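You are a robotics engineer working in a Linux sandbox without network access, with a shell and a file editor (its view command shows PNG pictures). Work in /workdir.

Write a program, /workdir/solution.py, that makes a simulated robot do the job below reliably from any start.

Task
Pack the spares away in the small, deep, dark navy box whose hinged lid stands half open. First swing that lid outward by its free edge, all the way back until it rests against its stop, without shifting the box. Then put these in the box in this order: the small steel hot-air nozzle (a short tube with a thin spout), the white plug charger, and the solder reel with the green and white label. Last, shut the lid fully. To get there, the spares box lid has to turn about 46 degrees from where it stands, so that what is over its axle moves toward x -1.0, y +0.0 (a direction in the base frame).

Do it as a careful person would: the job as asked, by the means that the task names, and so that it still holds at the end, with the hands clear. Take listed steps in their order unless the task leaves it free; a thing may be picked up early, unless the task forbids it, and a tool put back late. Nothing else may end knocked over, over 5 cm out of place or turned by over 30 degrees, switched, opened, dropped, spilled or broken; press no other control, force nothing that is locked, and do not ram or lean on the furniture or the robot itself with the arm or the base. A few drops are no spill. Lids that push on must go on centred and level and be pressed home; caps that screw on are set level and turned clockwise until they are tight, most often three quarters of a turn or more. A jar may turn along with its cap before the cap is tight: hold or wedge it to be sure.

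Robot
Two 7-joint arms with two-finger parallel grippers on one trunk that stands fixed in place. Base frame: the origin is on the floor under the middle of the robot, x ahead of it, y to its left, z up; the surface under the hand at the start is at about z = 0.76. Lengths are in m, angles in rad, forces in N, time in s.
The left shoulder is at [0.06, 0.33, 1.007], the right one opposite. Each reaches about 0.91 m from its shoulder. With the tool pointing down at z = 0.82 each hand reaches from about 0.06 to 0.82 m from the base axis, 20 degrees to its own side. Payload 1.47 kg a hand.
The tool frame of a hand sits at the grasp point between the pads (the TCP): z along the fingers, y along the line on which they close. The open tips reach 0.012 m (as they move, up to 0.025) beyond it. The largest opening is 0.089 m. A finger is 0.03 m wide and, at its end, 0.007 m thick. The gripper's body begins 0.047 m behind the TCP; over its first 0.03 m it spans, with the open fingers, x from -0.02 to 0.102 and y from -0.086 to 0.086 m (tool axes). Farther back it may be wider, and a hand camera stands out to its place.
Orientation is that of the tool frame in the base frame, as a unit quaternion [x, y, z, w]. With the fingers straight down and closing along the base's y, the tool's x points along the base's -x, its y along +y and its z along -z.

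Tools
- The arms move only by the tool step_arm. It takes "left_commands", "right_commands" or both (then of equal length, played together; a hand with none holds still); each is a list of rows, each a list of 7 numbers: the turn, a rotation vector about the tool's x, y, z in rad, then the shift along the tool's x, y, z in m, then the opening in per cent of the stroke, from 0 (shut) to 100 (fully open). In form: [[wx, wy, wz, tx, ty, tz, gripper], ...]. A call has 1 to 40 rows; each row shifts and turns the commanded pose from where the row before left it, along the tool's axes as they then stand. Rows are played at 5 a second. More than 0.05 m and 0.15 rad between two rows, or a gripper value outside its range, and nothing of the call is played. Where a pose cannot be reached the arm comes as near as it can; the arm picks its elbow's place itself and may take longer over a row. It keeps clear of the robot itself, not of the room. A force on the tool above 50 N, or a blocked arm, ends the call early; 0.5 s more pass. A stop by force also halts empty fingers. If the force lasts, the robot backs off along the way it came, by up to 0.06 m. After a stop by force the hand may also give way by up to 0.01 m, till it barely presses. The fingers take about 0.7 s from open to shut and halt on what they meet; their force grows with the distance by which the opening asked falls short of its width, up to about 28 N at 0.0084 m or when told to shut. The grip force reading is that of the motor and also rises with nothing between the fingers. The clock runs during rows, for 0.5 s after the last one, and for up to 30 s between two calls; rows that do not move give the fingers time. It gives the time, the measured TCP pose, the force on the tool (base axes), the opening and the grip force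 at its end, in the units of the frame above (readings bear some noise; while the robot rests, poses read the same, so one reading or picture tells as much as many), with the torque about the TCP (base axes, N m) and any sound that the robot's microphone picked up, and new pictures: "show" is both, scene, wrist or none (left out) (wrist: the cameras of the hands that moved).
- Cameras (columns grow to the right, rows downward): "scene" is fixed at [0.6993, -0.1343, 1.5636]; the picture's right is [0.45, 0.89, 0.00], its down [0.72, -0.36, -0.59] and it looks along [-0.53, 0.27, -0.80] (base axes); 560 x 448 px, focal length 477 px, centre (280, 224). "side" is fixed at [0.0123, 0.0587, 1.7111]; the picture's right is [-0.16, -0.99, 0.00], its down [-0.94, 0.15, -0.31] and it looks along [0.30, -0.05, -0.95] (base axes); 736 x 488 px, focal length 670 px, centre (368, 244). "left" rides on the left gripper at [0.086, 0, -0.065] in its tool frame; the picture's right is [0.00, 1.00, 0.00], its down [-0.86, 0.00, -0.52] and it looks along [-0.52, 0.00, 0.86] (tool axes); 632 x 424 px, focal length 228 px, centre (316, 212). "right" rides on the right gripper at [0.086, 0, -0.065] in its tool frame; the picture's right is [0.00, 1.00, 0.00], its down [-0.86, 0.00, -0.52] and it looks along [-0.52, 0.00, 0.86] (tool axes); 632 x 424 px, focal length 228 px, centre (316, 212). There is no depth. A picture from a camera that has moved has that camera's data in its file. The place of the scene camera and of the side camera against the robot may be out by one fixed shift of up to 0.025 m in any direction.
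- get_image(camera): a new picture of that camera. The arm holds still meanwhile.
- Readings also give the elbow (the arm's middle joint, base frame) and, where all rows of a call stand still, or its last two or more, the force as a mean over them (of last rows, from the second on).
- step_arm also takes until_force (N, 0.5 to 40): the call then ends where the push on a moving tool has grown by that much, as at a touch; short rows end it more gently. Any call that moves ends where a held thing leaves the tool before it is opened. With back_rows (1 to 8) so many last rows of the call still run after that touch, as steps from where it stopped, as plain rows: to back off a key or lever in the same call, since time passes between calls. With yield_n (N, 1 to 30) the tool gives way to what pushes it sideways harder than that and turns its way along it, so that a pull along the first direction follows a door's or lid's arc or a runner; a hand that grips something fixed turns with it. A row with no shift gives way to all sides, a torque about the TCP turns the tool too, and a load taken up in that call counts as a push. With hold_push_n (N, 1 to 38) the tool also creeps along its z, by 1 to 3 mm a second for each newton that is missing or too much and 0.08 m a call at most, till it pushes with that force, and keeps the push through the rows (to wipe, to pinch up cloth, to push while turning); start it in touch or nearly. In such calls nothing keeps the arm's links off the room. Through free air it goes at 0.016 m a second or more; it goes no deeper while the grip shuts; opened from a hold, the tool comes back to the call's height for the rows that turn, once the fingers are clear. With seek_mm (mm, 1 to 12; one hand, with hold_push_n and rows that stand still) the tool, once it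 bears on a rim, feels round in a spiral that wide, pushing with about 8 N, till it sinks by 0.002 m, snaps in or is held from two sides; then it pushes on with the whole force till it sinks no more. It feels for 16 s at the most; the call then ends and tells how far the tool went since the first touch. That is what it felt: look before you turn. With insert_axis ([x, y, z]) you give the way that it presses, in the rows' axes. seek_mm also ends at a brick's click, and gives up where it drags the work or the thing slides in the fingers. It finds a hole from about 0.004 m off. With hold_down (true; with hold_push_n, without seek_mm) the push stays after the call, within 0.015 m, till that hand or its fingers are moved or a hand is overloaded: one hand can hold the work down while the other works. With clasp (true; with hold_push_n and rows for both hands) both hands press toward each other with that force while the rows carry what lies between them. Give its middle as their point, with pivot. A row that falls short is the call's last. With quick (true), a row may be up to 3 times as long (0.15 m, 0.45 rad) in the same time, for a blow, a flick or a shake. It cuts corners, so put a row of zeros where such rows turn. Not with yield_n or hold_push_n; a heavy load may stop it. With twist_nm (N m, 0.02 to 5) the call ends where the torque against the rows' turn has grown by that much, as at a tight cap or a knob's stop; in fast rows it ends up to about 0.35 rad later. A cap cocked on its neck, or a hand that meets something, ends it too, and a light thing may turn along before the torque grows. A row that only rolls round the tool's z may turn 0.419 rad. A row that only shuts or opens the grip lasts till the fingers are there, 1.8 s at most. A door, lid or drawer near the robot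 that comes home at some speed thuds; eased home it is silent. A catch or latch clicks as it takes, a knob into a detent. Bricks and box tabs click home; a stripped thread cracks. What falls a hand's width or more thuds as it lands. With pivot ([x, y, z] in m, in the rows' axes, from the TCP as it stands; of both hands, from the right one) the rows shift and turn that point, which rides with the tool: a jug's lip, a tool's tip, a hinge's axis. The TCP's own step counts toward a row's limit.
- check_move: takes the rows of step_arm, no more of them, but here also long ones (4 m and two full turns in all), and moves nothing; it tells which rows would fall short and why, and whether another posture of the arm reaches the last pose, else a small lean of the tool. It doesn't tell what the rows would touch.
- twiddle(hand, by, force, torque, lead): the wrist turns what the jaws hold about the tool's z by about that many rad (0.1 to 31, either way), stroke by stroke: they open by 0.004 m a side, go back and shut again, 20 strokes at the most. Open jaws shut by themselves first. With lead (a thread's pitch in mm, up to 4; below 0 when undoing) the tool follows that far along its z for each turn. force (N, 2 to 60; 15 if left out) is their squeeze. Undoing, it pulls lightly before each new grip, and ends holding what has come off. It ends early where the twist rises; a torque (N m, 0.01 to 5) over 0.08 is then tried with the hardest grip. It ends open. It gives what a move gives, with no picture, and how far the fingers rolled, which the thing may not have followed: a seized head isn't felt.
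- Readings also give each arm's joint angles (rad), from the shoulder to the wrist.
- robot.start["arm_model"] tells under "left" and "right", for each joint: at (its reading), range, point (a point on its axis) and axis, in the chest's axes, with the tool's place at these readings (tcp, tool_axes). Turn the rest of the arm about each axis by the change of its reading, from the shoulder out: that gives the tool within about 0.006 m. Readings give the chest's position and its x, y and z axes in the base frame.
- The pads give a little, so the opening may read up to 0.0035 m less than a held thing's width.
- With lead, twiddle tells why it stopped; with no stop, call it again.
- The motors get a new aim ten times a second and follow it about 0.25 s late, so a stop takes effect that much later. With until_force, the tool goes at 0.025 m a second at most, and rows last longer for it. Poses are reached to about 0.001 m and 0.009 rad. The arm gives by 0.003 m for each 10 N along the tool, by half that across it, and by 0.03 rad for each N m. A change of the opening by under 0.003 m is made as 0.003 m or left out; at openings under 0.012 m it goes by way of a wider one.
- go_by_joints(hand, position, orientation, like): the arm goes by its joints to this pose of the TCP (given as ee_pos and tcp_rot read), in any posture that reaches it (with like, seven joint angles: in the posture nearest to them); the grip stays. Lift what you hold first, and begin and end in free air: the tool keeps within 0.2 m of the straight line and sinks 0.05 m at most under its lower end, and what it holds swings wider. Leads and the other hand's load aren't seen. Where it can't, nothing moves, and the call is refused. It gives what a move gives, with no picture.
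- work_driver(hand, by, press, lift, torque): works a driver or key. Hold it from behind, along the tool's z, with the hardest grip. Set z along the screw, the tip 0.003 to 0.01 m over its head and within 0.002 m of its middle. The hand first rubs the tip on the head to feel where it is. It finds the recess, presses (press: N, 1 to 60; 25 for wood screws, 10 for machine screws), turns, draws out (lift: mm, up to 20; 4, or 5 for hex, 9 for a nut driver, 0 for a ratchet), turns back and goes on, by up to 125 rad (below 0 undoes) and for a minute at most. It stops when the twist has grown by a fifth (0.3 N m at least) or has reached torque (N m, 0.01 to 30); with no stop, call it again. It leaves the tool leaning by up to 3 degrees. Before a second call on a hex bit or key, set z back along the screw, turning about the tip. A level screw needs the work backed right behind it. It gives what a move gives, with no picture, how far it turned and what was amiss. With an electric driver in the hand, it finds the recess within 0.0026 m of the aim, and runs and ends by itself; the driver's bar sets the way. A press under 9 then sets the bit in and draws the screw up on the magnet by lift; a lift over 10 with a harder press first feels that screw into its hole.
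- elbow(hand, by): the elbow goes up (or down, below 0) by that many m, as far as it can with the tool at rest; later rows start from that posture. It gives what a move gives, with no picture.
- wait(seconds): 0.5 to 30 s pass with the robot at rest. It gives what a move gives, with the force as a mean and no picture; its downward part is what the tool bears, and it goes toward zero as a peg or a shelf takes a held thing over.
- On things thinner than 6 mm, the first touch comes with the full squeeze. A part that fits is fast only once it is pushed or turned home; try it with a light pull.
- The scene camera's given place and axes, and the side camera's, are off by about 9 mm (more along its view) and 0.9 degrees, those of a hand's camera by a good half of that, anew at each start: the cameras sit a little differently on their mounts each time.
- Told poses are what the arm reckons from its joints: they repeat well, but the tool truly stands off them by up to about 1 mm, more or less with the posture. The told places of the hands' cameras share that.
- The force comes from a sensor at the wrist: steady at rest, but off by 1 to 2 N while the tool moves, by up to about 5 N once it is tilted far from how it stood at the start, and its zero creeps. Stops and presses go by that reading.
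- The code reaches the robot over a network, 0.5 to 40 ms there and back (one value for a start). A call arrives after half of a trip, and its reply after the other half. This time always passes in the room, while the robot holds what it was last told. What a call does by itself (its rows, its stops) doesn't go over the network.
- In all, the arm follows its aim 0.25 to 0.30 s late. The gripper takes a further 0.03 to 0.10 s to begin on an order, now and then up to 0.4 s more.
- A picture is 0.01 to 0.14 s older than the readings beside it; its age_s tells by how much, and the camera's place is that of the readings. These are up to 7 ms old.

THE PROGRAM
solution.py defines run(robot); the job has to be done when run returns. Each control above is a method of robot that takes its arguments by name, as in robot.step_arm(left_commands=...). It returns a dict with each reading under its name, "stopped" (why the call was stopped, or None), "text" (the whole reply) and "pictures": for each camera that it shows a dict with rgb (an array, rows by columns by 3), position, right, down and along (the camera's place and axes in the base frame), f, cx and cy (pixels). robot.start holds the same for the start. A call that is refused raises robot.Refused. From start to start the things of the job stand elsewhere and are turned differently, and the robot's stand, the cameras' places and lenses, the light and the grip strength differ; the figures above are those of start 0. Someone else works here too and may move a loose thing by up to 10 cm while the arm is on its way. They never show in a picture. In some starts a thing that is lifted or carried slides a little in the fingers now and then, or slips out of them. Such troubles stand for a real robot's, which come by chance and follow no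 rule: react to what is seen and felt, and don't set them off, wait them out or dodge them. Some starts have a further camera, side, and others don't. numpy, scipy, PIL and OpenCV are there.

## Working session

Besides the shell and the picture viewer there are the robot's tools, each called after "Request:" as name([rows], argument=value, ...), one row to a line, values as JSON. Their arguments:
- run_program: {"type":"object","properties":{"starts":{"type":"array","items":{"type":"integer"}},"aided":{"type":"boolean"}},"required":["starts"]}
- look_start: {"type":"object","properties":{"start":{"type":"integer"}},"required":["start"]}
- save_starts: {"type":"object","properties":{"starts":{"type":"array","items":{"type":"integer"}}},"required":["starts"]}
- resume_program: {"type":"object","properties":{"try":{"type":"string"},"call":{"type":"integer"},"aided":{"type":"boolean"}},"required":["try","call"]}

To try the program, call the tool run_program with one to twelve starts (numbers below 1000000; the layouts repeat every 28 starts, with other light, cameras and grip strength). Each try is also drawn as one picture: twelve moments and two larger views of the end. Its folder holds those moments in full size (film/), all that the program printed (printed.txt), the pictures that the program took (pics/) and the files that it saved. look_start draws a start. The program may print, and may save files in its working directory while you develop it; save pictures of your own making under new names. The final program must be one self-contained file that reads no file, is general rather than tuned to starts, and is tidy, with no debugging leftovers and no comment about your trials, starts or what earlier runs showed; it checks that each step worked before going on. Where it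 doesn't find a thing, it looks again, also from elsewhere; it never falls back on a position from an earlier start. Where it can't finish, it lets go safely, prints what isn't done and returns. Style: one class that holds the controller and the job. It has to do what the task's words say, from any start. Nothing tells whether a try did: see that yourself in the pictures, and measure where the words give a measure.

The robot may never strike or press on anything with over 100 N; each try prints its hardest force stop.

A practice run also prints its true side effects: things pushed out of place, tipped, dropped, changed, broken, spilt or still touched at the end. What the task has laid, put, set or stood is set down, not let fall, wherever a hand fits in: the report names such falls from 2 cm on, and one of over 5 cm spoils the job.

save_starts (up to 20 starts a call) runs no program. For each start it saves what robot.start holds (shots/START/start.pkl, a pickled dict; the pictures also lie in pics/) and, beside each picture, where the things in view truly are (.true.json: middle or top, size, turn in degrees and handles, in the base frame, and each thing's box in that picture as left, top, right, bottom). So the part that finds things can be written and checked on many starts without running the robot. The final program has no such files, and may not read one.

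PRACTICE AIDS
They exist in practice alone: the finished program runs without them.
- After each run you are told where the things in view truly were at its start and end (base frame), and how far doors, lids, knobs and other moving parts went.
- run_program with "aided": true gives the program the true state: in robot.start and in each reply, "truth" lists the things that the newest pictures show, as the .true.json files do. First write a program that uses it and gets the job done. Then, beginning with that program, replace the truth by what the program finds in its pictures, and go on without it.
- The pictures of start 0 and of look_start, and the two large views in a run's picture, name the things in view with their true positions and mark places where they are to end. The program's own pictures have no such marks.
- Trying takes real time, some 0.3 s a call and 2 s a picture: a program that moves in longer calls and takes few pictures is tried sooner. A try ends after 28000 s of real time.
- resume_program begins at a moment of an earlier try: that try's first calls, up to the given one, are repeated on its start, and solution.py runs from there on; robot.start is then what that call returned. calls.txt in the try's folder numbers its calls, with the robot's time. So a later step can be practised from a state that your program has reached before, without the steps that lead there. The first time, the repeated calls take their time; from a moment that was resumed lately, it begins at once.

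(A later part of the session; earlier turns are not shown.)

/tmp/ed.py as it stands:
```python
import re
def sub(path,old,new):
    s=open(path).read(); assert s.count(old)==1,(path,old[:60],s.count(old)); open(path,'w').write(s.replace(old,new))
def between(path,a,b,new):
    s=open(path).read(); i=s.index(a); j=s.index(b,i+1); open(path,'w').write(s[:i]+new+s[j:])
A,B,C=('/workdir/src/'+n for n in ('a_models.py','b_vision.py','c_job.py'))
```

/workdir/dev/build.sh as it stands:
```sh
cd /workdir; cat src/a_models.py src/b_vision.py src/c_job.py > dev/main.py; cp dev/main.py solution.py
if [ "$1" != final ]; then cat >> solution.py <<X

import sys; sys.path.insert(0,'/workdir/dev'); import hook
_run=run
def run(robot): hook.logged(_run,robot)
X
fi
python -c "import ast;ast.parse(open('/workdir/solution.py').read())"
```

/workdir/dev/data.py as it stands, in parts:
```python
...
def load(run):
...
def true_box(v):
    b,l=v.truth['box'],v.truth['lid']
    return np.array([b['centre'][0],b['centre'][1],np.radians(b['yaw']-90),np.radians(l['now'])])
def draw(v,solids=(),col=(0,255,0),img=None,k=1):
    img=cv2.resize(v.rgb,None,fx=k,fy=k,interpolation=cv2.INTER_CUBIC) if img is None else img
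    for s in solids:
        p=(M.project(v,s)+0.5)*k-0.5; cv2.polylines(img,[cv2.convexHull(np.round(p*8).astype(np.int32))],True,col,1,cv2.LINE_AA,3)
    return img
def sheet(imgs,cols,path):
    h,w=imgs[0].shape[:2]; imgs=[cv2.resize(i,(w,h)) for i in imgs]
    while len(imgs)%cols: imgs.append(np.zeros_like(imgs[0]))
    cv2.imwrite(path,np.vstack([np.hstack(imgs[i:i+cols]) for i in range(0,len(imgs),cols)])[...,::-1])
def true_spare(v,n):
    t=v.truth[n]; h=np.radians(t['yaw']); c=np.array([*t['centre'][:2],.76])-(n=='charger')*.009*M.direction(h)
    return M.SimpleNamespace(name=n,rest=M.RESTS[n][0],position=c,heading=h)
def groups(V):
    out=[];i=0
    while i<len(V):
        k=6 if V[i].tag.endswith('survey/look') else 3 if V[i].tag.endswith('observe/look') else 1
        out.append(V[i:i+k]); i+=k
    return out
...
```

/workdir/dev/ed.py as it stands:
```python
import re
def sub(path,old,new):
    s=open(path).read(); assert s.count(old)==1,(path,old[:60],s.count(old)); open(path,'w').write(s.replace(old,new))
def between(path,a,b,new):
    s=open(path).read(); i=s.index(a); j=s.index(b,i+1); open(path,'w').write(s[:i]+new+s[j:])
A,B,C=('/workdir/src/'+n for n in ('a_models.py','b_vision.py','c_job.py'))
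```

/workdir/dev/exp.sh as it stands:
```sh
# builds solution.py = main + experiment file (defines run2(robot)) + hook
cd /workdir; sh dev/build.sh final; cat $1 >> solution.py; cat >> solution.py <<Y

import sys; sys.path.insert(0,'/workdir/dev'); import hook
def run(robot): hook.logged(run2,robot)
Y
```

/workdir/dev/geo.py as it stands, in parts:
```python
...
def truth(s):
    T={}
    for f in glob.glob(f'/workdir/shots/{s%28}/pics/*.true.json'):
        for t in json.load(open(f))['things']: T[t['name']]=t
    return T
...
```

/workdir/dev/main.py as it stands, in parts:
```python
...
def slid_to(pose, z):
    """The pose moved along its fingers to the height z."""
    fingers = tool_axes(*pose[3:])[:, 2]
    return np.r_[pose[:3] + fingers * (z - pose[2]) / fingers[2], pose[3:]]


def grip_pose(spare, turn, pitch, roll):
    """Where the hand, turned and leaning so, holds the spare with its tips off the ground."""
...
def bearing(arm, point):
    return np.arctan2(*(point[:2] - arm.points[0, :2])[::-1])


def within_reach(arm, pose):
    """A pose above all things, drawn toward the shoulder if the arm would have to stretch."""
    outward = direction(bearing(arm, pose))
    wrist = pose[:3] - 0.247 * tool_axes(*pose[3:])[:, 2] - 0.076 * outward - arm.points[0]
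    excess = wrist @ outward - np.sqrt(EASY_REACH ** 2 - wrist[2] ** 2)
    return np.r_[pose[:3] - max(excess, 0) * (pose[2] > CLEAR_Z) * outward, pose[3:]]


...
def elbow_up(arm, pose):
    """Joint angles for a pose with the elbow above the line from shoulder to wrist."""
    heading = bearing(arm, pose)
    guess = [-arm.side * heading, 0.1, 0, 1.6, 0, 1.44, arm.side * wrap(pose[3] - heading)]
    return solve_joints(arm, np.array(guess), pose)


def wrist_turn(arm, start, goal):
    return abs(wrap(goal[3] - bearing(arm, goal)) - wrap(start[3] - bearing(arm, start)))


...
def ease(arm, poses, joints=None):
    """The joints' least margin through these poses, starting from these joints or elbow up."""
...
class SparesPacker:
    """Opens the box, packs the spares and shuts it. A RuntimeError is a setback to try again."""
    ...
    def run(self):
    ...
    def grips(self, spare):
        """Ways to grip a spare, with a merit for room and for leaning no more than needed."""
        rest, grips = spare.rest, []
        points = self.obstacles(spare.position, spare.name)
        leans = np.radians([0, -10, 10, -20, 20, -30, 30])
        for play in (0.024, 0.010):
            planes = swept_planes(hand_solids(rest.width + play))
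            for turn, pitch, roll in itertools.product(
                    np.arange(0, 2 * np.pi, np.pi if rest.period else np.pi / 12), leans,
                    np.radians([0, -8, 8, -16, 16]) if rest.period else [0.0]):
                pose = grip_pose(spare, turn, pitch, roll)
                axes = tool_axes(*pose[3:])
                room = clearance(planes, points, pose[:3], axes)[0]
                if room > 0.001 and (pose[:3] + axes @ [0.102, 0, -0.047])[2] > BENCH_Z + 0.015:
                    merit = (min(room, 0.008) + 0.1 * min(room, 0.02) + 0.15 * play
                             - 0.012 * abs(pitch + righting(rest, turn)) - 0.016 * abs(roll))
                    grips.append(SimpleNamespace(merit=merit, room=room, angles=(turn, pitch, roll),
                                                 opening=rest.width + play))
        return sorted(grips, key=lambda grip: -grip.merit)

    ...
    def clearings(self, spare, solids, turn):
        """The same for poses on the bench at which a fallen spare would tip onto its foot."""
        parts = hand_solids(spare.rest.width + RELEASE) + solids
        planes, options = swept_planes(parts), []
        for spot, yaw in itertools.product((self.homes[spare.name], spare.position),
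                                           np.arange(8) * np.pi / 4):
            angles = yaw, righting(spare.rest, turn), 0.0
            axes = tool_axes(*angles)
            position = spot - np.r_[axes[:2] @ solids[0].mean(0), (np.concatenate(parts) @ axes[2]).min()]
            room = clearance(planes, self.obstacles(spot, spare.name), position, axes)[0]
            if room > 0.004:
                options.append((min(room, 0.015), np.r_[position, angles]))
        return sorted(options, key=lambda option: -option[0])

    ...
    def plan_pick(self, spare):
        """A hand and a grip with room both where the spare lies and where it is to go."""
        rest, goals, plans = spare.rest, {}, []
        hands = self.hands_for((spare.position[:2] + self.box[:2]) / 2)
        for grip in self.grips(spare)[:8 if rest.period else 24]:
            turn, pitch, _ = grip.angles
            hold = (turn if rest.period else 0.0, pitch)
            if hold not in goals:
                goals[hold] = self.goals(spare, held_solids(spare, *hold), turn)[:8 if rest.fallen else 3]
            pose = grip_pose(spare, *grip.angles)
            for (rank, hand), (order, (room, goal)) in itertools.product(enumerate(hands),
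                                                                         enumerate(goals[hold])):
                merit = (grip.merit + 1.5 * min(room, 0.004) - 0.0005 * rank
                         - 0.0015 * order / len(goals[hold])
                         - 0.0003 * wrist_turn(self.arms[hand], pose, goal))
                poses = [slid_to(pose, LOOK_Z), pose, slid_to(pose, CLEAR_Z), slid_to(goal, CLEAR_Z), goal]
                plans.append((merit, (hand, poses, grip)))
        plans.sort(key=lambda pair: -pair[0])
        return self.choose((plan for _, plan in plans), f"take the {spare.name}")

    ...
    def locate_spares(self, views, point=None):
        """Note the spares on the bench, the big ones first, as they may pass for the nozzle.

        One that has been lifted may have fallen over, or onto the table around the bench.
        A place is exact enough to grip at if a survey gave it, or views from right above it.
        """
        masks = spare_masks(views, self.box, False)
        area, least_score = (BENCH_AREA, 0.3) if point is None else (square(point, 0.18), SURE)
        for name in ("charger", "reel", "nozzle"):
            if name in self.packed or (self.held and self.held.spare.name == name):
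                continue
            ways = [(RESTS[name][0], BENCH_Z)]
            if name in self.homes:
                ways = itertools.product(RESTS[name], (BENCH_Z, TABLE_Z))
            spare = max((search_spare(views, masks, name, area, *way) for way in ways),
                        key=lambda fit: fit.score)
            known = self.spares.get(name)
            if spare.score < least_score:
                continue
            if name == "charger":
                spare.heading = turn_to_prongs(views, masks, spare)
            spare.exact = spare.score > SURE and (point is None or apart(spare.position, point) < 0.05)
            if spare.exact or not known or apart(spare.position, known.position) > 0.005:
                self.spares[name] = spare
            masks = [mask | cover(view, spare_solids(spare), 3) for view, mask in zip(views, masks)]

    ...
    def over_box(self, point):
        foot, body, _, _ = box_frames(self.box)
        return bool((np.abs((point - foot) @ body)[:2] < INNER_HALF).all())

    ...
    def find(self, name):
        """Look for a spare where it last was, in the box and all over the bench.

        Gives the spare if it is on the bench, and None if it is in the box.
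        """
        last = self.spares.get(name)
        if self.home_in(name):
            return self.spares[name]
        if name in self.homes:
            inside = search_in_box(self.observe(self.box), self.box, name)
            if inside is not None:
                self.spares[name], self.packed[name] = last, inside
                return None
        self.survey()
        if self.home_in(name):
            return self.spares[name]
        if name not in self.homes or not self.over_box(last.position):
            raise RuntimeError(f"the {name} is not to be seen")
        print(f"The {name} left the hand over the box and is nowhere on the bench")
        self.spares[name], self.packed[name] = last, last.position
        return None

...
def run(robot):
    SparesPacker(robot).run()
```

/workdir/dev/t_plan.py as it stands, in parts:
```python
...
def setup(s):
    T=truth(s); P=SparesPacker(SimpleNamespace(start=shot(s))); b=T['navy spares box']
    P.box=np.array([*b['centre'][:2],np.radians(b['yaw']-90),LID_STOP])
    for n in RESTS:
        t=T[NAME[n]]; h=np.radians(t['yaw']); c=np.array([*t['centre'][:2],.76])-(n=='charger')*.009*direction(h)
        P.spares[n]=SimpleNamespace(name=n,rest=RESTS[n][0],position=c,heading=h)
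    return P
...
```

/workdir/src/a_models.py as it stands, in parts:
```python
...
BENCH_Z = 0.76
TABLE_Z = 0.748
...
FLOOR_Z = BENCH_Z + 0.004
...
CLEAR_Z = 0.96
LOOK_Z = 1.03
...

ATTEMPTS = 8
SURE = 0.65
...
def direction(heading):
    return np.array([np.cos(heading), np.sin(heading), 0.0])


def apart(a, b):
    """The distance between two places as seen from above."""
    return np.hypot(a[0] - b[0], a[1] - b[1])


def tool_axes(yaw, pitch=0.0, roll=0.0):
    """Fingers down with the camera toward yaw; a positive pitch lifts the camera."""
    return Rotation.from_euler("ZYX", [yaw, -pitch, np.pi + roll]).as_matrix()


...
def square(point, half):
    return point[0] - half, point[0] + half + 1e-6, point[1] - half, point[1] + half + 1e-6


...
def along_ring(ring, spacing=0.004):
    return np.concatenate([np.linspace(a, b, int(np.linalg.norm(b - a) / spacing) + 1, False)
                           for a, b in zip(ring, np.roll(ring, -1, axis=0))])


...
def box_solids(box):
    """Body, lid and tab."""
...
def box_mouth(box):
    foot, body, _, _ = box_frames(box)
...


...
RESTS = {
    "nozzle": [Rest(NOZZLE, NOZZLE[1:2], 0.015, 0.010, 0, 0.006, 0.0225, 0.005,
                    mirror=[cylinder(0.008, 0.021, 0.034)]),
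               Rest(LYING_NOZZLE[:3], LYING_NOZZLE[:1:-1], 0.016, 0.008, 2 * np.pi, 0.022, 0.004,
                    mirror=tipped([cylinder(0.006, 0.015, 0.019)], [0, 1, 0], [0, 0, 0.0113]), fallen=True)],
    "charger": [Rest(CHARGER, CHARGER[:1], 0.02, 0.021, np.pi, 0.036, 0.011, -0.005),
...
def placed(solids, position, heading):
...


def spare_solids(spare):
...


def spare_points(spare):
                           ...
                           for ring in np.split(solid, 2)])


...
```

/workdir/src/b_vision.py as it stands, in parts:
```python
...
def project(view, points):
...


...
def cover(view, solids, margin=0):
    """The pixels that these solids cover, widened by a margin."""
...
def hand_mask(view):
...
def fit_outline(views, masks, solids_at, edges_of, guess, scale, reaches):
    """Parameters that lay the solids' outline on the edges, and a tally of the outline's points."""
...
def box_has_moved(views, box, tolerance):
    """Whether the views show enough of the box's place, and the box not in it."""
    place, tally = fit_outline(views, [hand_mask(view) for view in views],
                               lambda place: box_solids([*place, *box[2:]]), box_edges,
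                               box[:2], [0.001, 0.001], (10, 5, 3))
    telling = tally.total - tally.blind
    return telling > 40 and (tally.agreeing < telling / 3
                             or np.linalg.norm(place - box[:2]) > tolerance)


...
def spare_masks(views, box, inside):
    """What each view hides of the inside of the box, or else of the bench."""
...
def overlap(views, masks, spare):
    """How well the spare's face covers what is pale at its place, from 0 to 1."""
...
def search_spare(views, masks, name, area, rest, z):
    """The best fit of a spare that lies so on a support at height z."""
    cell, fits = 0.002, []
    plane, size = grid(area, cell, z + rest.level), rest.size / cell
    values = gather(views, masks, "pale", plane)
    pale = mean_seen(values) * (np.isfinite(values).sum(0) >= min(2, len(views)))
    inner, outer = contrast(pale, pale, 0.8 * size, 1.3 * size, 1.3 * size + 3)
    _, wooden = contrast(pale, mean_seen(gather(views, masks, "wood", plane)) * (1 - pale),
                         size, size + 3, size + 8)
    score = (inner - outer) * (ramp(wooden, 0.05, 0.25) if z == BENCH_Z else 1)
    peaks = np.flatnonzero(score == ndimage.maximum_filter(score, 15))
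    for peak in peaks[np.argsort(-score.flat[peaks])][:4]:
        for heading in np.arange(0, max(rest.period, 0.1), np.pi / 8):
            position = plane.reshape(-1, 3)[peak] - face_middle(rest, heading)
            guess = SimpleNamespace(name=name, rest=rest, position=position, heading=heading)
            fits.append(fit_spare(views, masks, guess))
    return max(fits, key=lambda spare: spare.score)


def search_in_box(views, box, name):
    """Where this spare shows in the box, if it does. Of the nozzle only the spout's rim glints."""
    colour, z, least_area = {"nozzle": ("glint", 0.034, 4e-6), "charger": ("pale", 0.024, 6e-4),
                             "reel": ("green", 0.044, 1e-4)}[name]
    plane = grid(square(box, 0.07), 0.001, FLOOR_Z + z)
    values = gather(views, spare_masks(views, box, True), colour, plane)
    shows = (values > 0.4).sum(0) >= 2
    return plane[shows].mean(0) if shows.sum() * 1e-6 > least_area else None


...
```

```bash
cd /workdir/dev; cat > t_fp.py <<'E'
from data import *
import glob,itertools,multiprocessing as mp
cv2.setNumThreads(1)
def job(d):
    V=load(d); out=[]
    G=[g for g in groups(V) if len(g)==3]
    for vs in G[1:4:2]:
        v=vs[0]; masks=M.spare_masks(vs,true_box(v),False)
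        for n in M.RESTS:
            masks=[m|M.cover(w,M.spare_solids(true_spare(v,n)),4) for w,m in zip(vs,masks)]
        for n in M.RESTS:
            for k,(r,z) in enumerate(itertools.product(M.RESTS[n],(M.BENCH_Z,M.TABLE_Z))):
                f=M.search_spare(vs,masks,n,M.square(v.tcp,.18),r,z); out.append((n,k,f.score,M.overlap(vs,masks,f)))
    return out
if __name__=='__main__':
    R=sum(mp.Pool(2).map(job,sorted(glob.glob('/workdir/runs/01[23]*'))),[])
    for n in M.RESTS:
        for k in range(4):
            a=np.array([r[2:] for r in R if r[:2]==(n,k)]); o=np.argsort(-a.sum(1))[:4]
            print(n,k,len(a),' '.join('%.2f/%.2f'%tuple(a[i]) for i in o))
E
OMP_NUM_THREADS=1 timeout 560 python t_fp.py
```

```text
nozzle 0 46 0.39/0.21 0.38/0.22 0.35/0.19 0.38/0.13
nozzle 1 46 0.67/0.22 0.52/0.25 0.38/0.19 0.38/0.17
nozzle 2 46 0.48/0.20 0.54/0.13 0.41/0.15 0.35/0.20
nozzle 3 46 0.60/0.24 0.58/0.19 0.54/0.15 0.46/0.15
charger 0 46 0.17/0.43 0.14/0.44 0.14/0.36 0.11/0.37
charger 1 46 0.35/0.49 0.13/0.35 0.12/0.36 0.00/0.38
charger 2 46 0.19/0.28 0.13/0.33 0.11/0.30 0.05/0.35
charger 3 46 0.34/0.48 0.17/0.35 0.12/0.32 0.06/0.31
reel 0 46 0.24/0.33 0.19/0.38 0.19/0.37 0.16/0.36
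reel 1 46 0.33/0.36 0.31/0.38 0.28/0.38 0.28/0.33
reel 2 46 0.29/0.31 0.23/0.37 0.28/0.28 0.27/0.23
reel 3 46 0.41/0.30 0.33/0.38 0.32/0.38 0.37/0.32
```

```bash
cd /workdir/dev; cat > e4.py <<'E'
from ed import *
sub(B,'def search_in_box(','''def search_dropped(views, masks, name, area):
    """The best fit of a spare that may lie in any way, on the bench or on the table around it."""
    fits = [search_spare(views, masks, name, area, rest, z)
            for rest in RESTS[name] for z in (BENCH_Z, TABLE_Z)]
    for fit in fits:
        fit.score = 0.65 * (fit.score + overlap(views, masks, fit))
    return max(fits, key=lambda spare: spare.score)


def search_in_box(''')
sub(B,'np.arange(0, max(rest.period, 0.1), np.pi / 8)','np.arange(0, max(rest.period, 0.1), np.pi / (8 if rest.fallen else 4))')
between(C,'            ways = [(RESTS[name][0], BENCH_Z)]','            if spare.score < least_score','''            spare = (search_dropped(views, masks, name, area) if name in self.homes
                     else search_spare(views, masks, name, area, RESTS[name][0], BENCH_Z))
            known = self.spares.get(name)
''')
sub(C,'''        One that has been lifted may have fallen over, or onto the table around the bench.
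''','')
E
python e4.py; cat > x_resume.py <<'E'

def run2(robot):
    import pickle
    start,calls=pickle.load(open('/workdir/runs/RUN/calls.pkl','rb'))
    robot.start=dict(robot.start); robot.start['arm_model']=start['arm_model']
    for k in ('chest position','chest axes'): robot.start.setdefault(k,start[k])
    P=SparesPacker(robot)
    sn=[o['snap'] for n,kw,o in calls if o['snap'] and len(o['snap']['spares'])==3][0]
    P.homes={k:v[0] for k,v in sn['spares'].items()}; P.mounts=sn['mounts']
    P.run()
E
sed 's/RUN/016_start13/' x_resume.py > x_tmp.py; sh exp.sh dev/x_tmp.py; tail -2 ../runs/016_start13/calls.txt | cut -c1-100; tail -1 ../runs/016_start6/calls.txt | cut -c1-100
```

```text
175 247.1 s wait
176 247.1 s get_image
214 302.2 s get_image
```

Request:
resume_program(try="016_start13", call=175, aided=true)

```text
start 13: the program ran to its end; ended at 801 s after 317 calls; force stops 0; side effects: none; picture: runs/017_start13/film.png
truly, at the start (base frame, m): spares box lid middle [0.617, 0.042, 0.877], turned to 53.8 degrees (shut 0.0, open 100.0); spare hot-air nozzle middle [0.494, 0.21, 0.777], turned -105.0 degrees; navy spares box middle [0.634, 0.027, 0.797], turned 49.0 degrees; plug charger middle [0.701, 0.228, 0.772], turned 39.0 degrees; solder reel middle [0.701, -0.204, 0.772], turned 103.0 degrees
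truly, at the end (base frame, m): spares box lid middle [0.636, 0.028, 0.838], turned to -0.0 degrees (shut 0.0, open 100.0); spare hot-air nozzle middle [0.624, -0.01, 0.781], turned -108.0 degrees; navy spares box middle [0.635, 0.029, 0.797], turned 49.0 degrees; plug charger middle [0.647, 0.028, 0.782], turned -1.0 degrees; solder reel middle [0.637, 0.025, 0.812], turned 172.0 degrees
truly, parts that move: spares box lid turns from 0 (shut) to 100 (open) degrees: 53.8 at the start, -0 to 100 on the way, -0 at the end; tool case lid turns from 0 (shut) to 105 (open) degrees: -0 at the start, -0 to -0 on the way, -0 at the end; iron power switch turns from -12 (shut) to 12 (open) degrees: -12 at the start, -12 to -12 on the way, -12 at the end; side cutters arm turns from 0 (shut) to 26 (open) degrees: -0 at the start, -0 to -0 on the way, -0 at the end; iron temperature knob turns from 0 (shut) to 270 (open) degrees: 0 at the start, 0 to 0 on the way, 0 at the end
Setback (pack the nozzle): the fingers did not close on the nozzle
Setback (pack the nozzle): the box seemed to have moved
Setback (pack the nozzle): the nozzle is not in the box yet
Setback (pack the reel): the reel seemed to have moved
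Setback (pack the reel): the reel is not in the box yet
The reel left the hand over the box and is nowhere on the bench
```

```bash
cd /workdir; python - <<'E'
import pickle,numpy as np
start,calls=pickle.load(open('runs/017_start13/calls.pkl','rb'))
L=[l for l in open('runs/017_start13/trace.txt').read().split('\n') if l]
last=None;pt=247
for l in L:
    if l[0]=='#': print(l); continue
    i=int(l.split()[0]); n,kw,o=calls[i-1]; tag=l.split()[2].replace('run2/','')
    if n=='get_image': continue
    dt=o['time_s']-pt; pt=o['time_s']
    if 'set_jaws' in tag and 'stroke' not in tag or dt>9 or ('set_down' in tag and o['stopped']) :
        h=kw.get('hand') or [k for k in kw if k.endswith('_commands')][0].split('_')[0]
        print(i,'dt%.0f'%dt,tag[-40:],h[0],o[h+'_ee_pos'],o[h+'_finger_gap'],{k[0]:(np.round(v[0],3).tolist(),round(float(v[2]),2)) for k,v in o['snap']['spares'].items() if k in l or ('pick' in tag and np.linalg.norm(v[0][:2]-o[h+'_ee_pos'][:2])<.04)})
E
```

```text
# Done: find the box
# Done: open the lid
21 dt16 pack/pick/use/park/fly r [0.3398, -0.48, 1.1198] 0.0581 {}
30 dt1 pack/pick/set_jaws l [0.5595, 0.1932, 0.807] 0.0 {'n': ([0.562, 0.198, 0.76], 0.74)}
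31 dt1 pack/pick/set_jaws l [0.5594, 0.1932, 0.8069] 0.0299 {'n': ([0.562, 0.198, 0.76], 0.74)}
# Setback (pack the nozzle): the fingers did not close on the nozzle
42 dt10 pack/pick/fly l [0.5982, 0.1931, 1.0301] 0.0299 {}
# Setback (pack the nozzle): the box seemed to have moved
59 dt12 pack/find/home_in/observe/fly l [0.5518, 0.21, 1.0307] 0.046 {}
68 dt13 pack/pick/fly l [0.5629, 0.2053, 1.0297] 0.046 {'n': ([0.56, 0.201, 0.76], 0.86)}
76 dt1 pack/pick/set_jaws l [0.5618, 0.2048, 0.807] 0.0 {'n': ([0.56, 0.201, 0.76], 0.86)}
77 dt1 pack/pick/set_jaws l [0.562, 0.2047, 0.8071] 0.0299 {'n': ([0.56, 0.201, 0.76], 0.86)}
# Setback (pack the nozzle): the fingers did not close on the nozzle
88 dt10 pack/pick/fly l [0.5957, 0.1879, 1.0297] 0.0299 {}
96 dt2 pack/pick/set_jaws l [0.5542, 0.1955, 0.7893] 0.0229 {'n': ([0.55, 0.196, 0.76], 0.87)}
102 dt2 pack/put_away/set_down l [0.48, 0.209, 0.7895] 0.0229 {}
103 dt1 pack/put_away/set_down/set_jaws l [0.48, 0.209, 0.7894] 0.0275 {}
# Setback (pack the nozzle): the nozzle is not in the box yet
115 dt12 pack/pick/fly l [0.4798, 0.2155, 1.03] 0.0275 {'n': ([0.477, 0.211, 0.76], 1.12)}
123 dt1 pack/pick/set_jaws l [0.4795, 0.2158, 0.8073] 0.0059 {'n': ([0.477, 0.211, 0.76], 1.12)}
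129 dt2 pack/put_away/set_down l [0.6251, -0.0073, 0.8112] 0.0059 {}
130 dt1 pack/put_away/set_down/set_jaws l [0.6251, -0.0072, 0.8111] 0.0121 {}
# Done: pack the nozzle
142 dt11 pack/find/home_in/observe/fly l [0.7035, 0.222, 1.0307] 0.0121 {}
159 dt1 pack/pick/set_jaws l [0.7151, 0.2209, 0.8022] 0.024 {'c': ([0.714, 0.221, 0.76], 1.06)}
165 dt2 pack/put_away/set_down l [0.6368, 0.0263, 0.8064] 0.024 {}
166 dt1 pack/put_away/set_down/set_jaws l [0.6368, 0.0263, 0.8064] 0.0288 {}
# Done: pack the charger
# Setback (pack the reel): the reel seemed to have moved
213 dt2 pack/pick/set_jaws r [0.6469, -0.1823, 0.7929] 0.0469 {'r': ([0.643, -0.184, 0.76], 0.83)}
219 dt3 pack/put_away/set_down r [0.6411, -0.1839, 0.7953] 0.0469 {}
220 dt1 pack/put_away/set_down/set_jaws r [0.641, -0.1839, 0.7952] 0.0517 {}
# Setback (pack the reel): the reel is not in the box yet
240 dt2 pack/pick/set_jaws r [0.6245, -0.1916, 0.7878] 0.0464 {'r': ([0.624, -0.188, 0.76], 1.08)}
246 dt3 pack/put_away/set_down r [0.6381, 0.0209, 0.8276] 0.0464 {}
247 dt1 pack/put_away/set_down/set_jaws r [0.638, 0.0209, 0.8275] 0.0513 {}
# The reel left the hand over the box and is nowhere on the bench
# Done: pack the reel
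# Done: shut the lid
```

```bash
cd /workdir/dev; cp ../runs/016_start13/mounts.pkl ../runs/017_start13/; cat > t_fall5.py <<'E'
from data import *
import itertools
V=load('017_start13'); crops=[]
for vs in groups(V):
    v=vs[-1]; t=v.truth['nozzle']
    if len(vs)<3 or v.n>115: continue
    masks=M.spare_masks(vs,true_box(v),False)
    fits=[M.search_spare(vs,masks,'nozzle',M.square(t['centre'],.05),r,z) for r,z in itertools.product(M.RESTS['nozzle'],(M.BENCH_Z,M.TABLE_Z))]
    print(v.n,len(vs),t['centre'],t['tilt'],'d%.3f'%M.apart(t['centre'],v.tcp),' '.join('%.2f/%.2f'%(f.score,M.overlap(vs,masks,f)) for f in fits))
    for w in vs[:3]:
        q=tuple(map(float,M.project(w,np.array(t['centre']))*3))
        w.rgb=np.dstack([(w.pale*255).astype(np.uint8)]*3)
        im=draw(w,M.placed(fits[0].rest.face,fits[0].position,0),(255,0,0),k=3); im=draw(w,M.placed(fits[2].rest.face,fits[2].position,fits[2].heading),img=im,k=3)
        crops.append(cv2.getRectSubPix(im,(130,130),q))
sheet(crops,9,'o.png')
E
python t_fall5.py
```

```text
20 6 [0.571, 0.195, 0.772] 90 d0.276 0.72/0.42 0.35/0.18 0.67/0.47 0.42/0.29
41 3 [0.569, 0.198, 0.772] 90 d0.007 0.73/0.55 0.83/0.46 0.72/0.65 0.46/0.52
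58 3 [0.569, 0.198, 0.772] 90 d0.182 0.21/0.19 0.15/0.20 0.53/0.37 0.38/0.32
67 3 [0.569, 0.198, 0.772] 90 d0.021 0.80/0.55 0.78/0.47 0.67/0.64 0.48/0.49
87 3 [0.567, 0.193, 0.772] 90 d0.010 0.74/0.52 0.87/0.47 0.70/0.66 0.46/0.52
114 3 [0.477, 0.211, 0.777] 0 d0.016 0.97/0.76 0.85/0.74 0.40/0.46 0.43/0.51
```

View /workdir/dev/o.png

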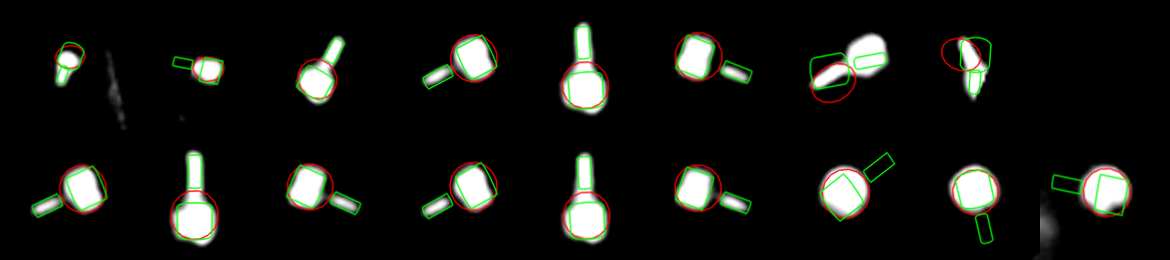

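```bash
cd /workdir/dev; cat > e5.py <<'E'
from ed import *
sub(B,'fit.score = 0.65 * (fit.score + overlap(views, masks, fit))','fit.score = 0.3 * fit.score + overlap(views, masks, fit)')
sub(C,'''            spare.exact = spare.score > SURE and (point is None or apart(spare.position, point) < 0.05)
''','''            spare.exact = spare.score > SURE and (name not in self.homes if point is None
                                                  else apart(spare.position, point) < 0.05)
''')
sub(C,'''        A place is exact enough to grip at if a survey gave it, or views from right above it.
''','''        A survey is exact enough to grip by, unless the spare may have fallen: that takes views
        from right above it.
''')
E
python e5.py; sh build.sh; cat > t_alarm.py <<'E'
from data import *
import glob
crops=[]
for p in sys.argv[1:]:
 for d in sorted(glob.glob('/workdir/runs/'+p+'*')):
    L=open(d+'/trace.txt').read().split('\n')
    if not any('box seemed' in l for l in L): continue
    start,calls=pickle.load(open(d+'/calls.pkl','rb')); V=load(d)
    for k,v in enumerate(V[:-1]):
        if 'check_box' in V[k+1].tag and 'check_box' not in v.tag:
            box=calls[v.n-1][2]['snap']['box']; tb=true_box(v)
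            place,t=M.fit_outline([v],[M.hand_mask(v)],lambda p:M.box_solids([*p,*box[2:]]),M.box_edges,box[:2],[.001,.001],(10,5,3))
            print(d[-11:],v.n,v.tag[-16:],'z%.2f'%v.tcp[2],'true err %.1f'%(1e3*M.apart(box,tb)),'fit %.1f'%(1e3*M.apart(place,box)),vars(t))
            crops.append(cv2.resize(draw(v,M.box_solids(box)),(395,265)))
sheet(crops,3,'o.png')
E
python t_alarm.py 013 017
```

```text
013_start20 36 /put_in_box/look z0.90 true err 0.7 fit 2.6 {'agreeing': np.int64(140), 'blind': np.int64(79), 'total': 281}
013_start20 68 pack/pick/look z0.83 true err 1.0 fit 4.2 {'agreeing': np.int64(5), 'blind': np.int64(28), 'total': 58}
013_start23 52 pack/pick/look z0.96 true err 0.9 fit 9.7 {'agreeing': np.int64(64), 'blind': np.int64(27), 'total': 104}
017_start13 48 2/pack/pick/look z0.83 true err 0.5 fit 0.6 {'agreeing': np.int64(14), 'blind': np.int64(23), 'total': 70}
```

View /workdir/dev/o.png

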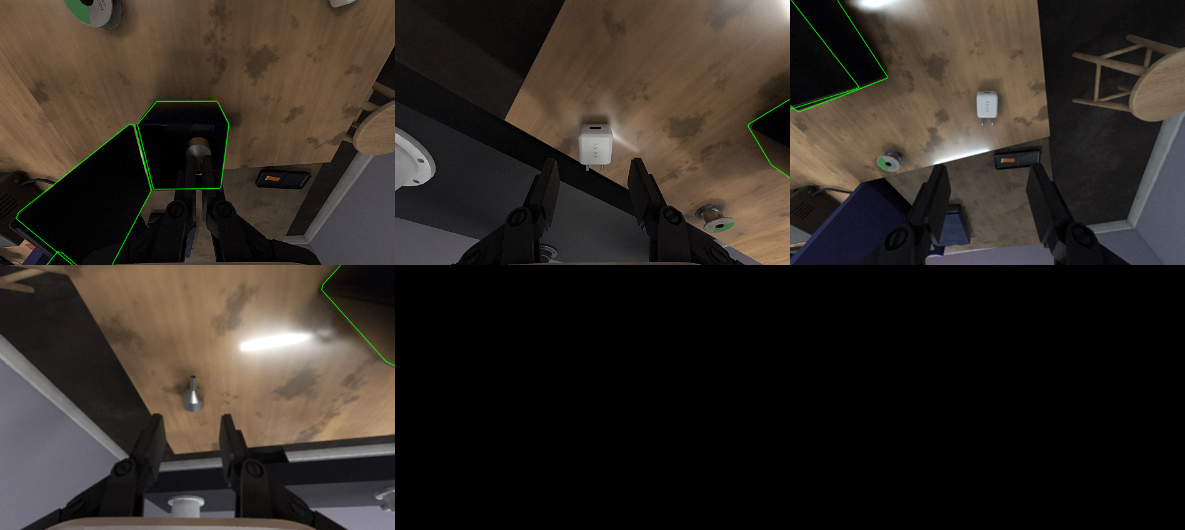

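```bash
cd /workdir/dev; cat > e6.py <<'E'
from ed import *
sub(B,'telling > 40 and','telling > 50 and')
sub(A,'ATTEMPTS = 8','ATTEMPTS = 10')
sub(C,'''print(f"The {name} left the hand over the box and is nowhere on the bench")''','''print(f"The {name} does not show in the box, but left the hand over it and is nowhere else")''')
E
python e6.py; sed 's/RUN/016_start25/' x_resume.py > x_tmp.py; sh exp.sh dev/x_tmp.py; sed -n 104,106p ../runs/016_start25/calls.txt | cut -c1-60
```

```text
104 148.4 s go_by_joints
105 149.5 s wait
106 149.5 s get_image
```

Request:
resume_program(try="016_start25", call=105, aided=true)

```text
start 25: the program ran to its end; ended at 436 s after 112 calls; force stops 0; side effects: nozzle spare was dropped, not set down; spare hot-air nozzle was let fall 19 cm into its place; picture: runs/018_start25/film.png
truly, at the start (base frame, m): spares box lid middle [0.406, -0.02, 0.877], turned to 53.8 degrees (shut 0.0, open 100.0); spare hot-air nozzle middle [0.436, 0.195, 0.777], turned -6.0 degrees; navy spares box middle [0.417, -0.04, 0.797], turned 29.0 degrees; plug charger middle [0.501, 0.146, 0.772], turned -96.0 degrees; solder reel middle [0.496, -0.15, 0.772], turned -168.0 degrees; soldering station plug middle [0.64, -0.242, 0.91], turned 0.0 degrees; soldering station cord middle [0.621, -0.279, 0.795]; soldering station middle [0.616, -0.405, 0.802], turned 90.0 degrees
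truly, at the end (base frame, m): spares box lid middle [0.387, 0.016, 0.884], turned to 100.0 degrees (shut 0.0, open 100.0); spare hot-air nozzle middle [0.466, 0.155, 0.772], turned -3.0 degrees; navy spares box middle [0.416, -0.038, 0.797], turned 29.0 degrees; plug charger middle [0.501, 0.146, 0.772], turned -96.0 degrees; solder reel middle [0.496, -0.15, 0.772], turned -168.0 degrees; soldering station middle [0.616, -0.405, 0.802], turned 90.0 degrees; soldering station plug middle [0.64, -0.242, 0.91], turned 0.0 degrees
truly, parts that move: spares box lid turns from 0 (shut) to 100 (open) degrees: 53.8 at the start, 53.8 to 100 on the way, 100 at the end; tool case lid turns from 0 (shut) to 105 (open) degrees: -0 at the start, -0 to -0 on the way, -0 at the end; iron power switch turns from -12 (shut) to 12 (open) degrees: -12 at the start, -12 to -12 on the way, -12 at the end
Setback (pack the nozzle): no hand has room to take the nozzle
NOT DONE: pack the nozzle, pack the charger, pack the reel, shut the lid
```

```bash
cd /workdir/dev; cat > t_room.py <<'E'
from t_plan import *
import multiprocessing as mp, pickle
from scipy.spatial import cKDTree
def case(a):
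    s,n,k,seed=a; rng=np.random.default_rng(seed); P=setup(s); names=list(RESTS)
    for m in names[:names.index(n)]:
        P.spares[m].position=np.r_[(box_mouth(P.box)[2]*.65+.35*np.r_[P.box[:2],0])[:2] if m=='nozzle' else P.box[:2],FLOOR_Z]; P.packed[m]=P.spares[m].position
    sp=P.spares[n]; P.homes[n]=sp.position.copy(); sp.rest=RESTS[n][k]
    body=along_ring(box_solids(P.box)[0][8:])
    others=np.concatenate([body]+[spare_points(P.spares[m]) for m in names[names.index(n)+1:]])[:,:2]
    while True:
        sp.position=P.homes[n]+rng.uniform(.03,.10)*direction(rng.uniform(0,7)); sp.heading=rng.uniform(-3,3)
        gap=cKDTree(others).query(spare_points(sp)[:,:2])[0].min()
        if gap>.003 and not P.over_box(sp.position) and cKDTree(others).query(sp.position[:2])[0]>.02: break
    try: P.plan_pick(sp); ok=True
    except RuntimeError: ok=False
    return (s,n,k,seed,ok,gap,len(P.grips(sp)) if not ok else 1)
if __name__=='__main__':
    A=[(s,n,k,1000*j+s) for s in range(28) for n in RESTS for k in (0,1) for j in range(2 if k==0 else 1)]
    R=mp.Pool(2).map(case,A); pickle.dump(R,open('room.pkl','wb'))
    for n in RESTS:
        for k in (0,1):
            r=[x for x in R if x[1:3]==(n,k)]; print(n,k,len(r),'fail',[(x[0],round(1e3*x[5]),x[6]) for x in r if not x[4]])
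E
time OMP_NUM_THREADS=1 timeout 570 python t_room.py
```

```text
nozzle 0 56 fail []
nozzle 1 28 fail [(5, 102, 112)]
charger 0 56 fail [(13, 144, 140)]
charger 1 28 fail [(13, 147, 140)]
reel 0 56 fail [(13, 217, 336), (13, 156, 336)]
reel 1 28 fail [(5, 186, 140), (17, 4, 0)]
real	1m6.560s
user	2m11.197s
sys	0m0.379s
```

```bash
cd /workdir/dev; cat > e7.py <<'E'
from ed import *
sub(C,'''        for grip in self.grips(spare)[:8 if rest.period else 24]:
            turn, pitch, _ = grip.angles
''','''        grips = (grip for grip in self.grips(spare) if any(
            ease(arm, [grip_pose(spare, *grip.angles)]) > 0.05 for arm in self.arms.values()))
        for grip in itertools.islice(grips, 8 if rest.period else 24):
            turn, pitch, _ = grip.angles
''')
E
python e7.py; sh build.sh; sed -i 's/return (s,n,k,seed,ok,gap,len(P.grips(sp)) if not ok else 1)/return (s,n,k,seed,ok,gap,(len(P.grips(sp)),sp.position[:2].round(2).tolist(),P.box[:2].round(2).tolist()) if not ok else 1)/' t_room.py; OMP_NUM_THREADS=1 timeout 570 python t_room.py
```

```text
nozzle 0 56 fail []
nozzle 1 28 fail [(5, 102, (112, [0.52, 0.03], [0.34, 0.0]))]
charger 0 56 fail []
charger 1 28 fail []
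reel 0 56 fail []
reel 1 28 fail [(5, 186, (140, [0.57, -0.15], [0.34, 0.0])), (17, 4, (0, [0.42, -0.09], [0.37, -0.03]))]
```

```bash
cd /workdir/dev; cat > t_dbg.py <<'E'
from t_room import *
import main
oc=SparesPacker.choose
def ch(self,plans,purpose,joints=None):
    plans=list(plans); print(len(plans),'plans; homes',self.homes, self.state['chest position'])
    seen=set()
    for h,poses,g in plans:
        key=(h,tuple(np.round(g.angles[:2],2)))
        if key in seen: continue
        seen.add(key); arm=self.arms[h]
        print(key[0],np.degrees(g.angles).round(),'yaw',np.degrees([poses[1][3],poses[-1][3]]).round(),[round(float(ease(arm,poses[:k])),2) for k in range(1,6)])
    return oc(self,iter(plans),purpose,joints)
SparesPacker.choose=ch
print(case((5,'nozzle',1,5)))
E
python t_dbg.py
```

```text
128 plans; homes {'nozzle': array([0.447, 0.081, 0.76 ])} [-0.0, 0.0001, 1.007]
left [  0. -30.   0.] yaw [  5. 135.] [-3.14, -3.14, -3.14, -3.14, -3.14]
left [180.  30.   0.] yaw [185.   0.] [-3.14, -3.14, -3.14, -3.14, -3.14]
right [  0. -30.   0.] yaw [  5. 135.] [-3.14, -3.14, -3.14, -3.14, -3.14]
right [180.  30.   0.] yaw [185.  90.] [-3.14, -3.14, -3.14, -3.14, -3.14]
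left [  0. -20.   0.] yaw [  5. 135.] [-3.14, -3.14, -3.14, -3.14, -3.14]
left [180.  20.   0.] yaw [185.   0.] [-3.14, -3.14, -3.14, -3.14, -3.14]
right [  0. -20.   0.] yaw [  5. 135.] [-3.14, -3.14, -3.14, -3.14, -3.14]
right [180.  20.   0.] yaw [185.  90.] [-3.14, -3.14, -3.14, -3.14, -3.14]
(5, 'nozzle', 1, 5, False, np.float64(0.10215474119063905), (112, [0.52, 0.03], [0.34, 0.0]))
```

```bash
cd /workdir/dev; cat > t_dbg2.py <<'E'
from t_room import *
P=setup(5); arm=P.arms['left']; print(arm.limits.round(2).tolist())
for x in (.40,.46,.52,.60):
  for pitch in (-30,-20,30):
    pose=np.array([x,.03,.79,0.09,np.radians(pitch),0]); o=[]
    for z in (.79,.96,1.03):
        p=within_reach(arm,slid_to(pose,z)); q=elbow_up(arm,p); o.append('%.2f %s'%(p[0],None if q is None else q[[3,5]].round(1)))
    print(x,pitch,o)
E
python t_dbg2.py
```

```text
[[-3.05, 3.05], [-2.02, 2.06], [-3.05, 3.05], [0.4, 3.16], [-3.05, 3.05], [-1.66, 3.11], [-3.05, 3.05]]
0.4 -30 ['0.40 [1.9 1.2]', '0.50 [1.2 1.8]', '0.54 None']
0.4 -20 ['0.40 [2. 1.]', '0.46 [1.6 1.5]', '0.49 [1.3 1.7]']
0.4 30 ['0.40 [2.4 0.8]', '0.30 [2.5 0.8]', '0.26 [2.4 1.1]']
0.46 -30 ['0.46 [1.6 1.3]', '0.56 [0.6 2. ]', '0.56 None']
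0.46 -20 ['0.46 [1.8 1.1]', '0.52 [1.3 1.6]', '0.55 [0.9 1.9]']
0.46 30 ['0.46 [2.3 0.3]', '0.36 [2.5 0.8]', '0.32 [2.4 1. ]']
0.52 -30 ['0.52 [1.3 1.4]', '0.62 None', '0.57 None']
0.52 -20 ['0.52 [1.5 1.2]', '0.58 [0.9 1.8]', '0.58 None']
0.52 30 ['0.52 [2.1 0.8]', '0.42 [2.4 0.7]', '0.38 [2.3 0.9]']
0.6 -30 ['0.60 None', '0.70 None', '0.57 None']
0.6 -20 ['0.60 [1.  1.4]', '0.66 None', '0.59 None']
0.6 30 ['0.60 [1.9 0.4]', '0.50 [2.2 0.7]', '0.46 [2.1 0.9]']
```

```bash
cd /workdir/dev; cat > e8.py <<'E'
from ed import *
sub(C,'''    outward = direction(bearing(arm, pose))
    wrist = pose[:3] - 0.247 * tool_axes(*pose[3:])[:, 2] - 0.076 * outward - arm.points[0]
''','''    outward, fingers = direction(bearing(arm, pose)), tool_axes(*pose[3:])[:, 2]
    across = outward - (outward @ fingers) * fingers
    wrist = pose[:3] - 0.247 * fingers - 0.076 * across / np.linalg.norm(across) - arm.points[0]
''')
sub(C,'''        grips = (grip for grip in self.grips(spare) if any(
            ease(arm, [grip_pose(spare, *grip.angles)]) > 0.05 for arm in self.arms.values()))
''','''        grips = (grip for grip in self.grips(spare)
                 if any(ease(arm, grip.approach) > 0.05 for arm in self.arms.values()))
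''')
sub(C,'''            pose = grip_pose(spare, *grip.angles)
            for (rank''','''            for (rank''')
sub(C,'wrist_turn(self.arms[hand], pose, goal))','wrist_turn(self.arms[hand], grip.approach[1], goal))')
sub(C,'poses = [slid_to(pose, LOOK_Z), pose, slid_to(pose, CLEAR_Z), slid_to(goal, CLEAR_Z), goal]','poses = [*grip.approach, slid_to(goal, CLEAR_Z), goal]')
sub(C,'''                    grips.append(SimpleNamespace(merit=merit, room=room, angles=(turn, pitch, roll),
                                                 opening=rest.width + play))''','''                    grips.append(SimpleNamespace(
                        merit=merit, angles=(turn, pitch, roll), opening=rest.width + play,
                        approach=[slid_to(pose, LOOK_Z), pose, slid_to(pose, CLEAR_Z)]))''')
sub(C,'np.arange(8) * np.pi / 4):','np.radians([90, -90, 135, -135, 45, -45, 180, 0])):')
E
python e8.py; sh build.sh; OMP_NUM_THREADS=1 timeout 570 python t_room.py
```

```text
nozzle 0 56 fail []
nozzle 1 28 fail []
charger 0 56 fail []
charger 1 28 fail []
reel 0 56 fail []
reel 1 28 fail [(17, 4, (0, [0.42, -0.09], [0.37, -0.03]))]
```

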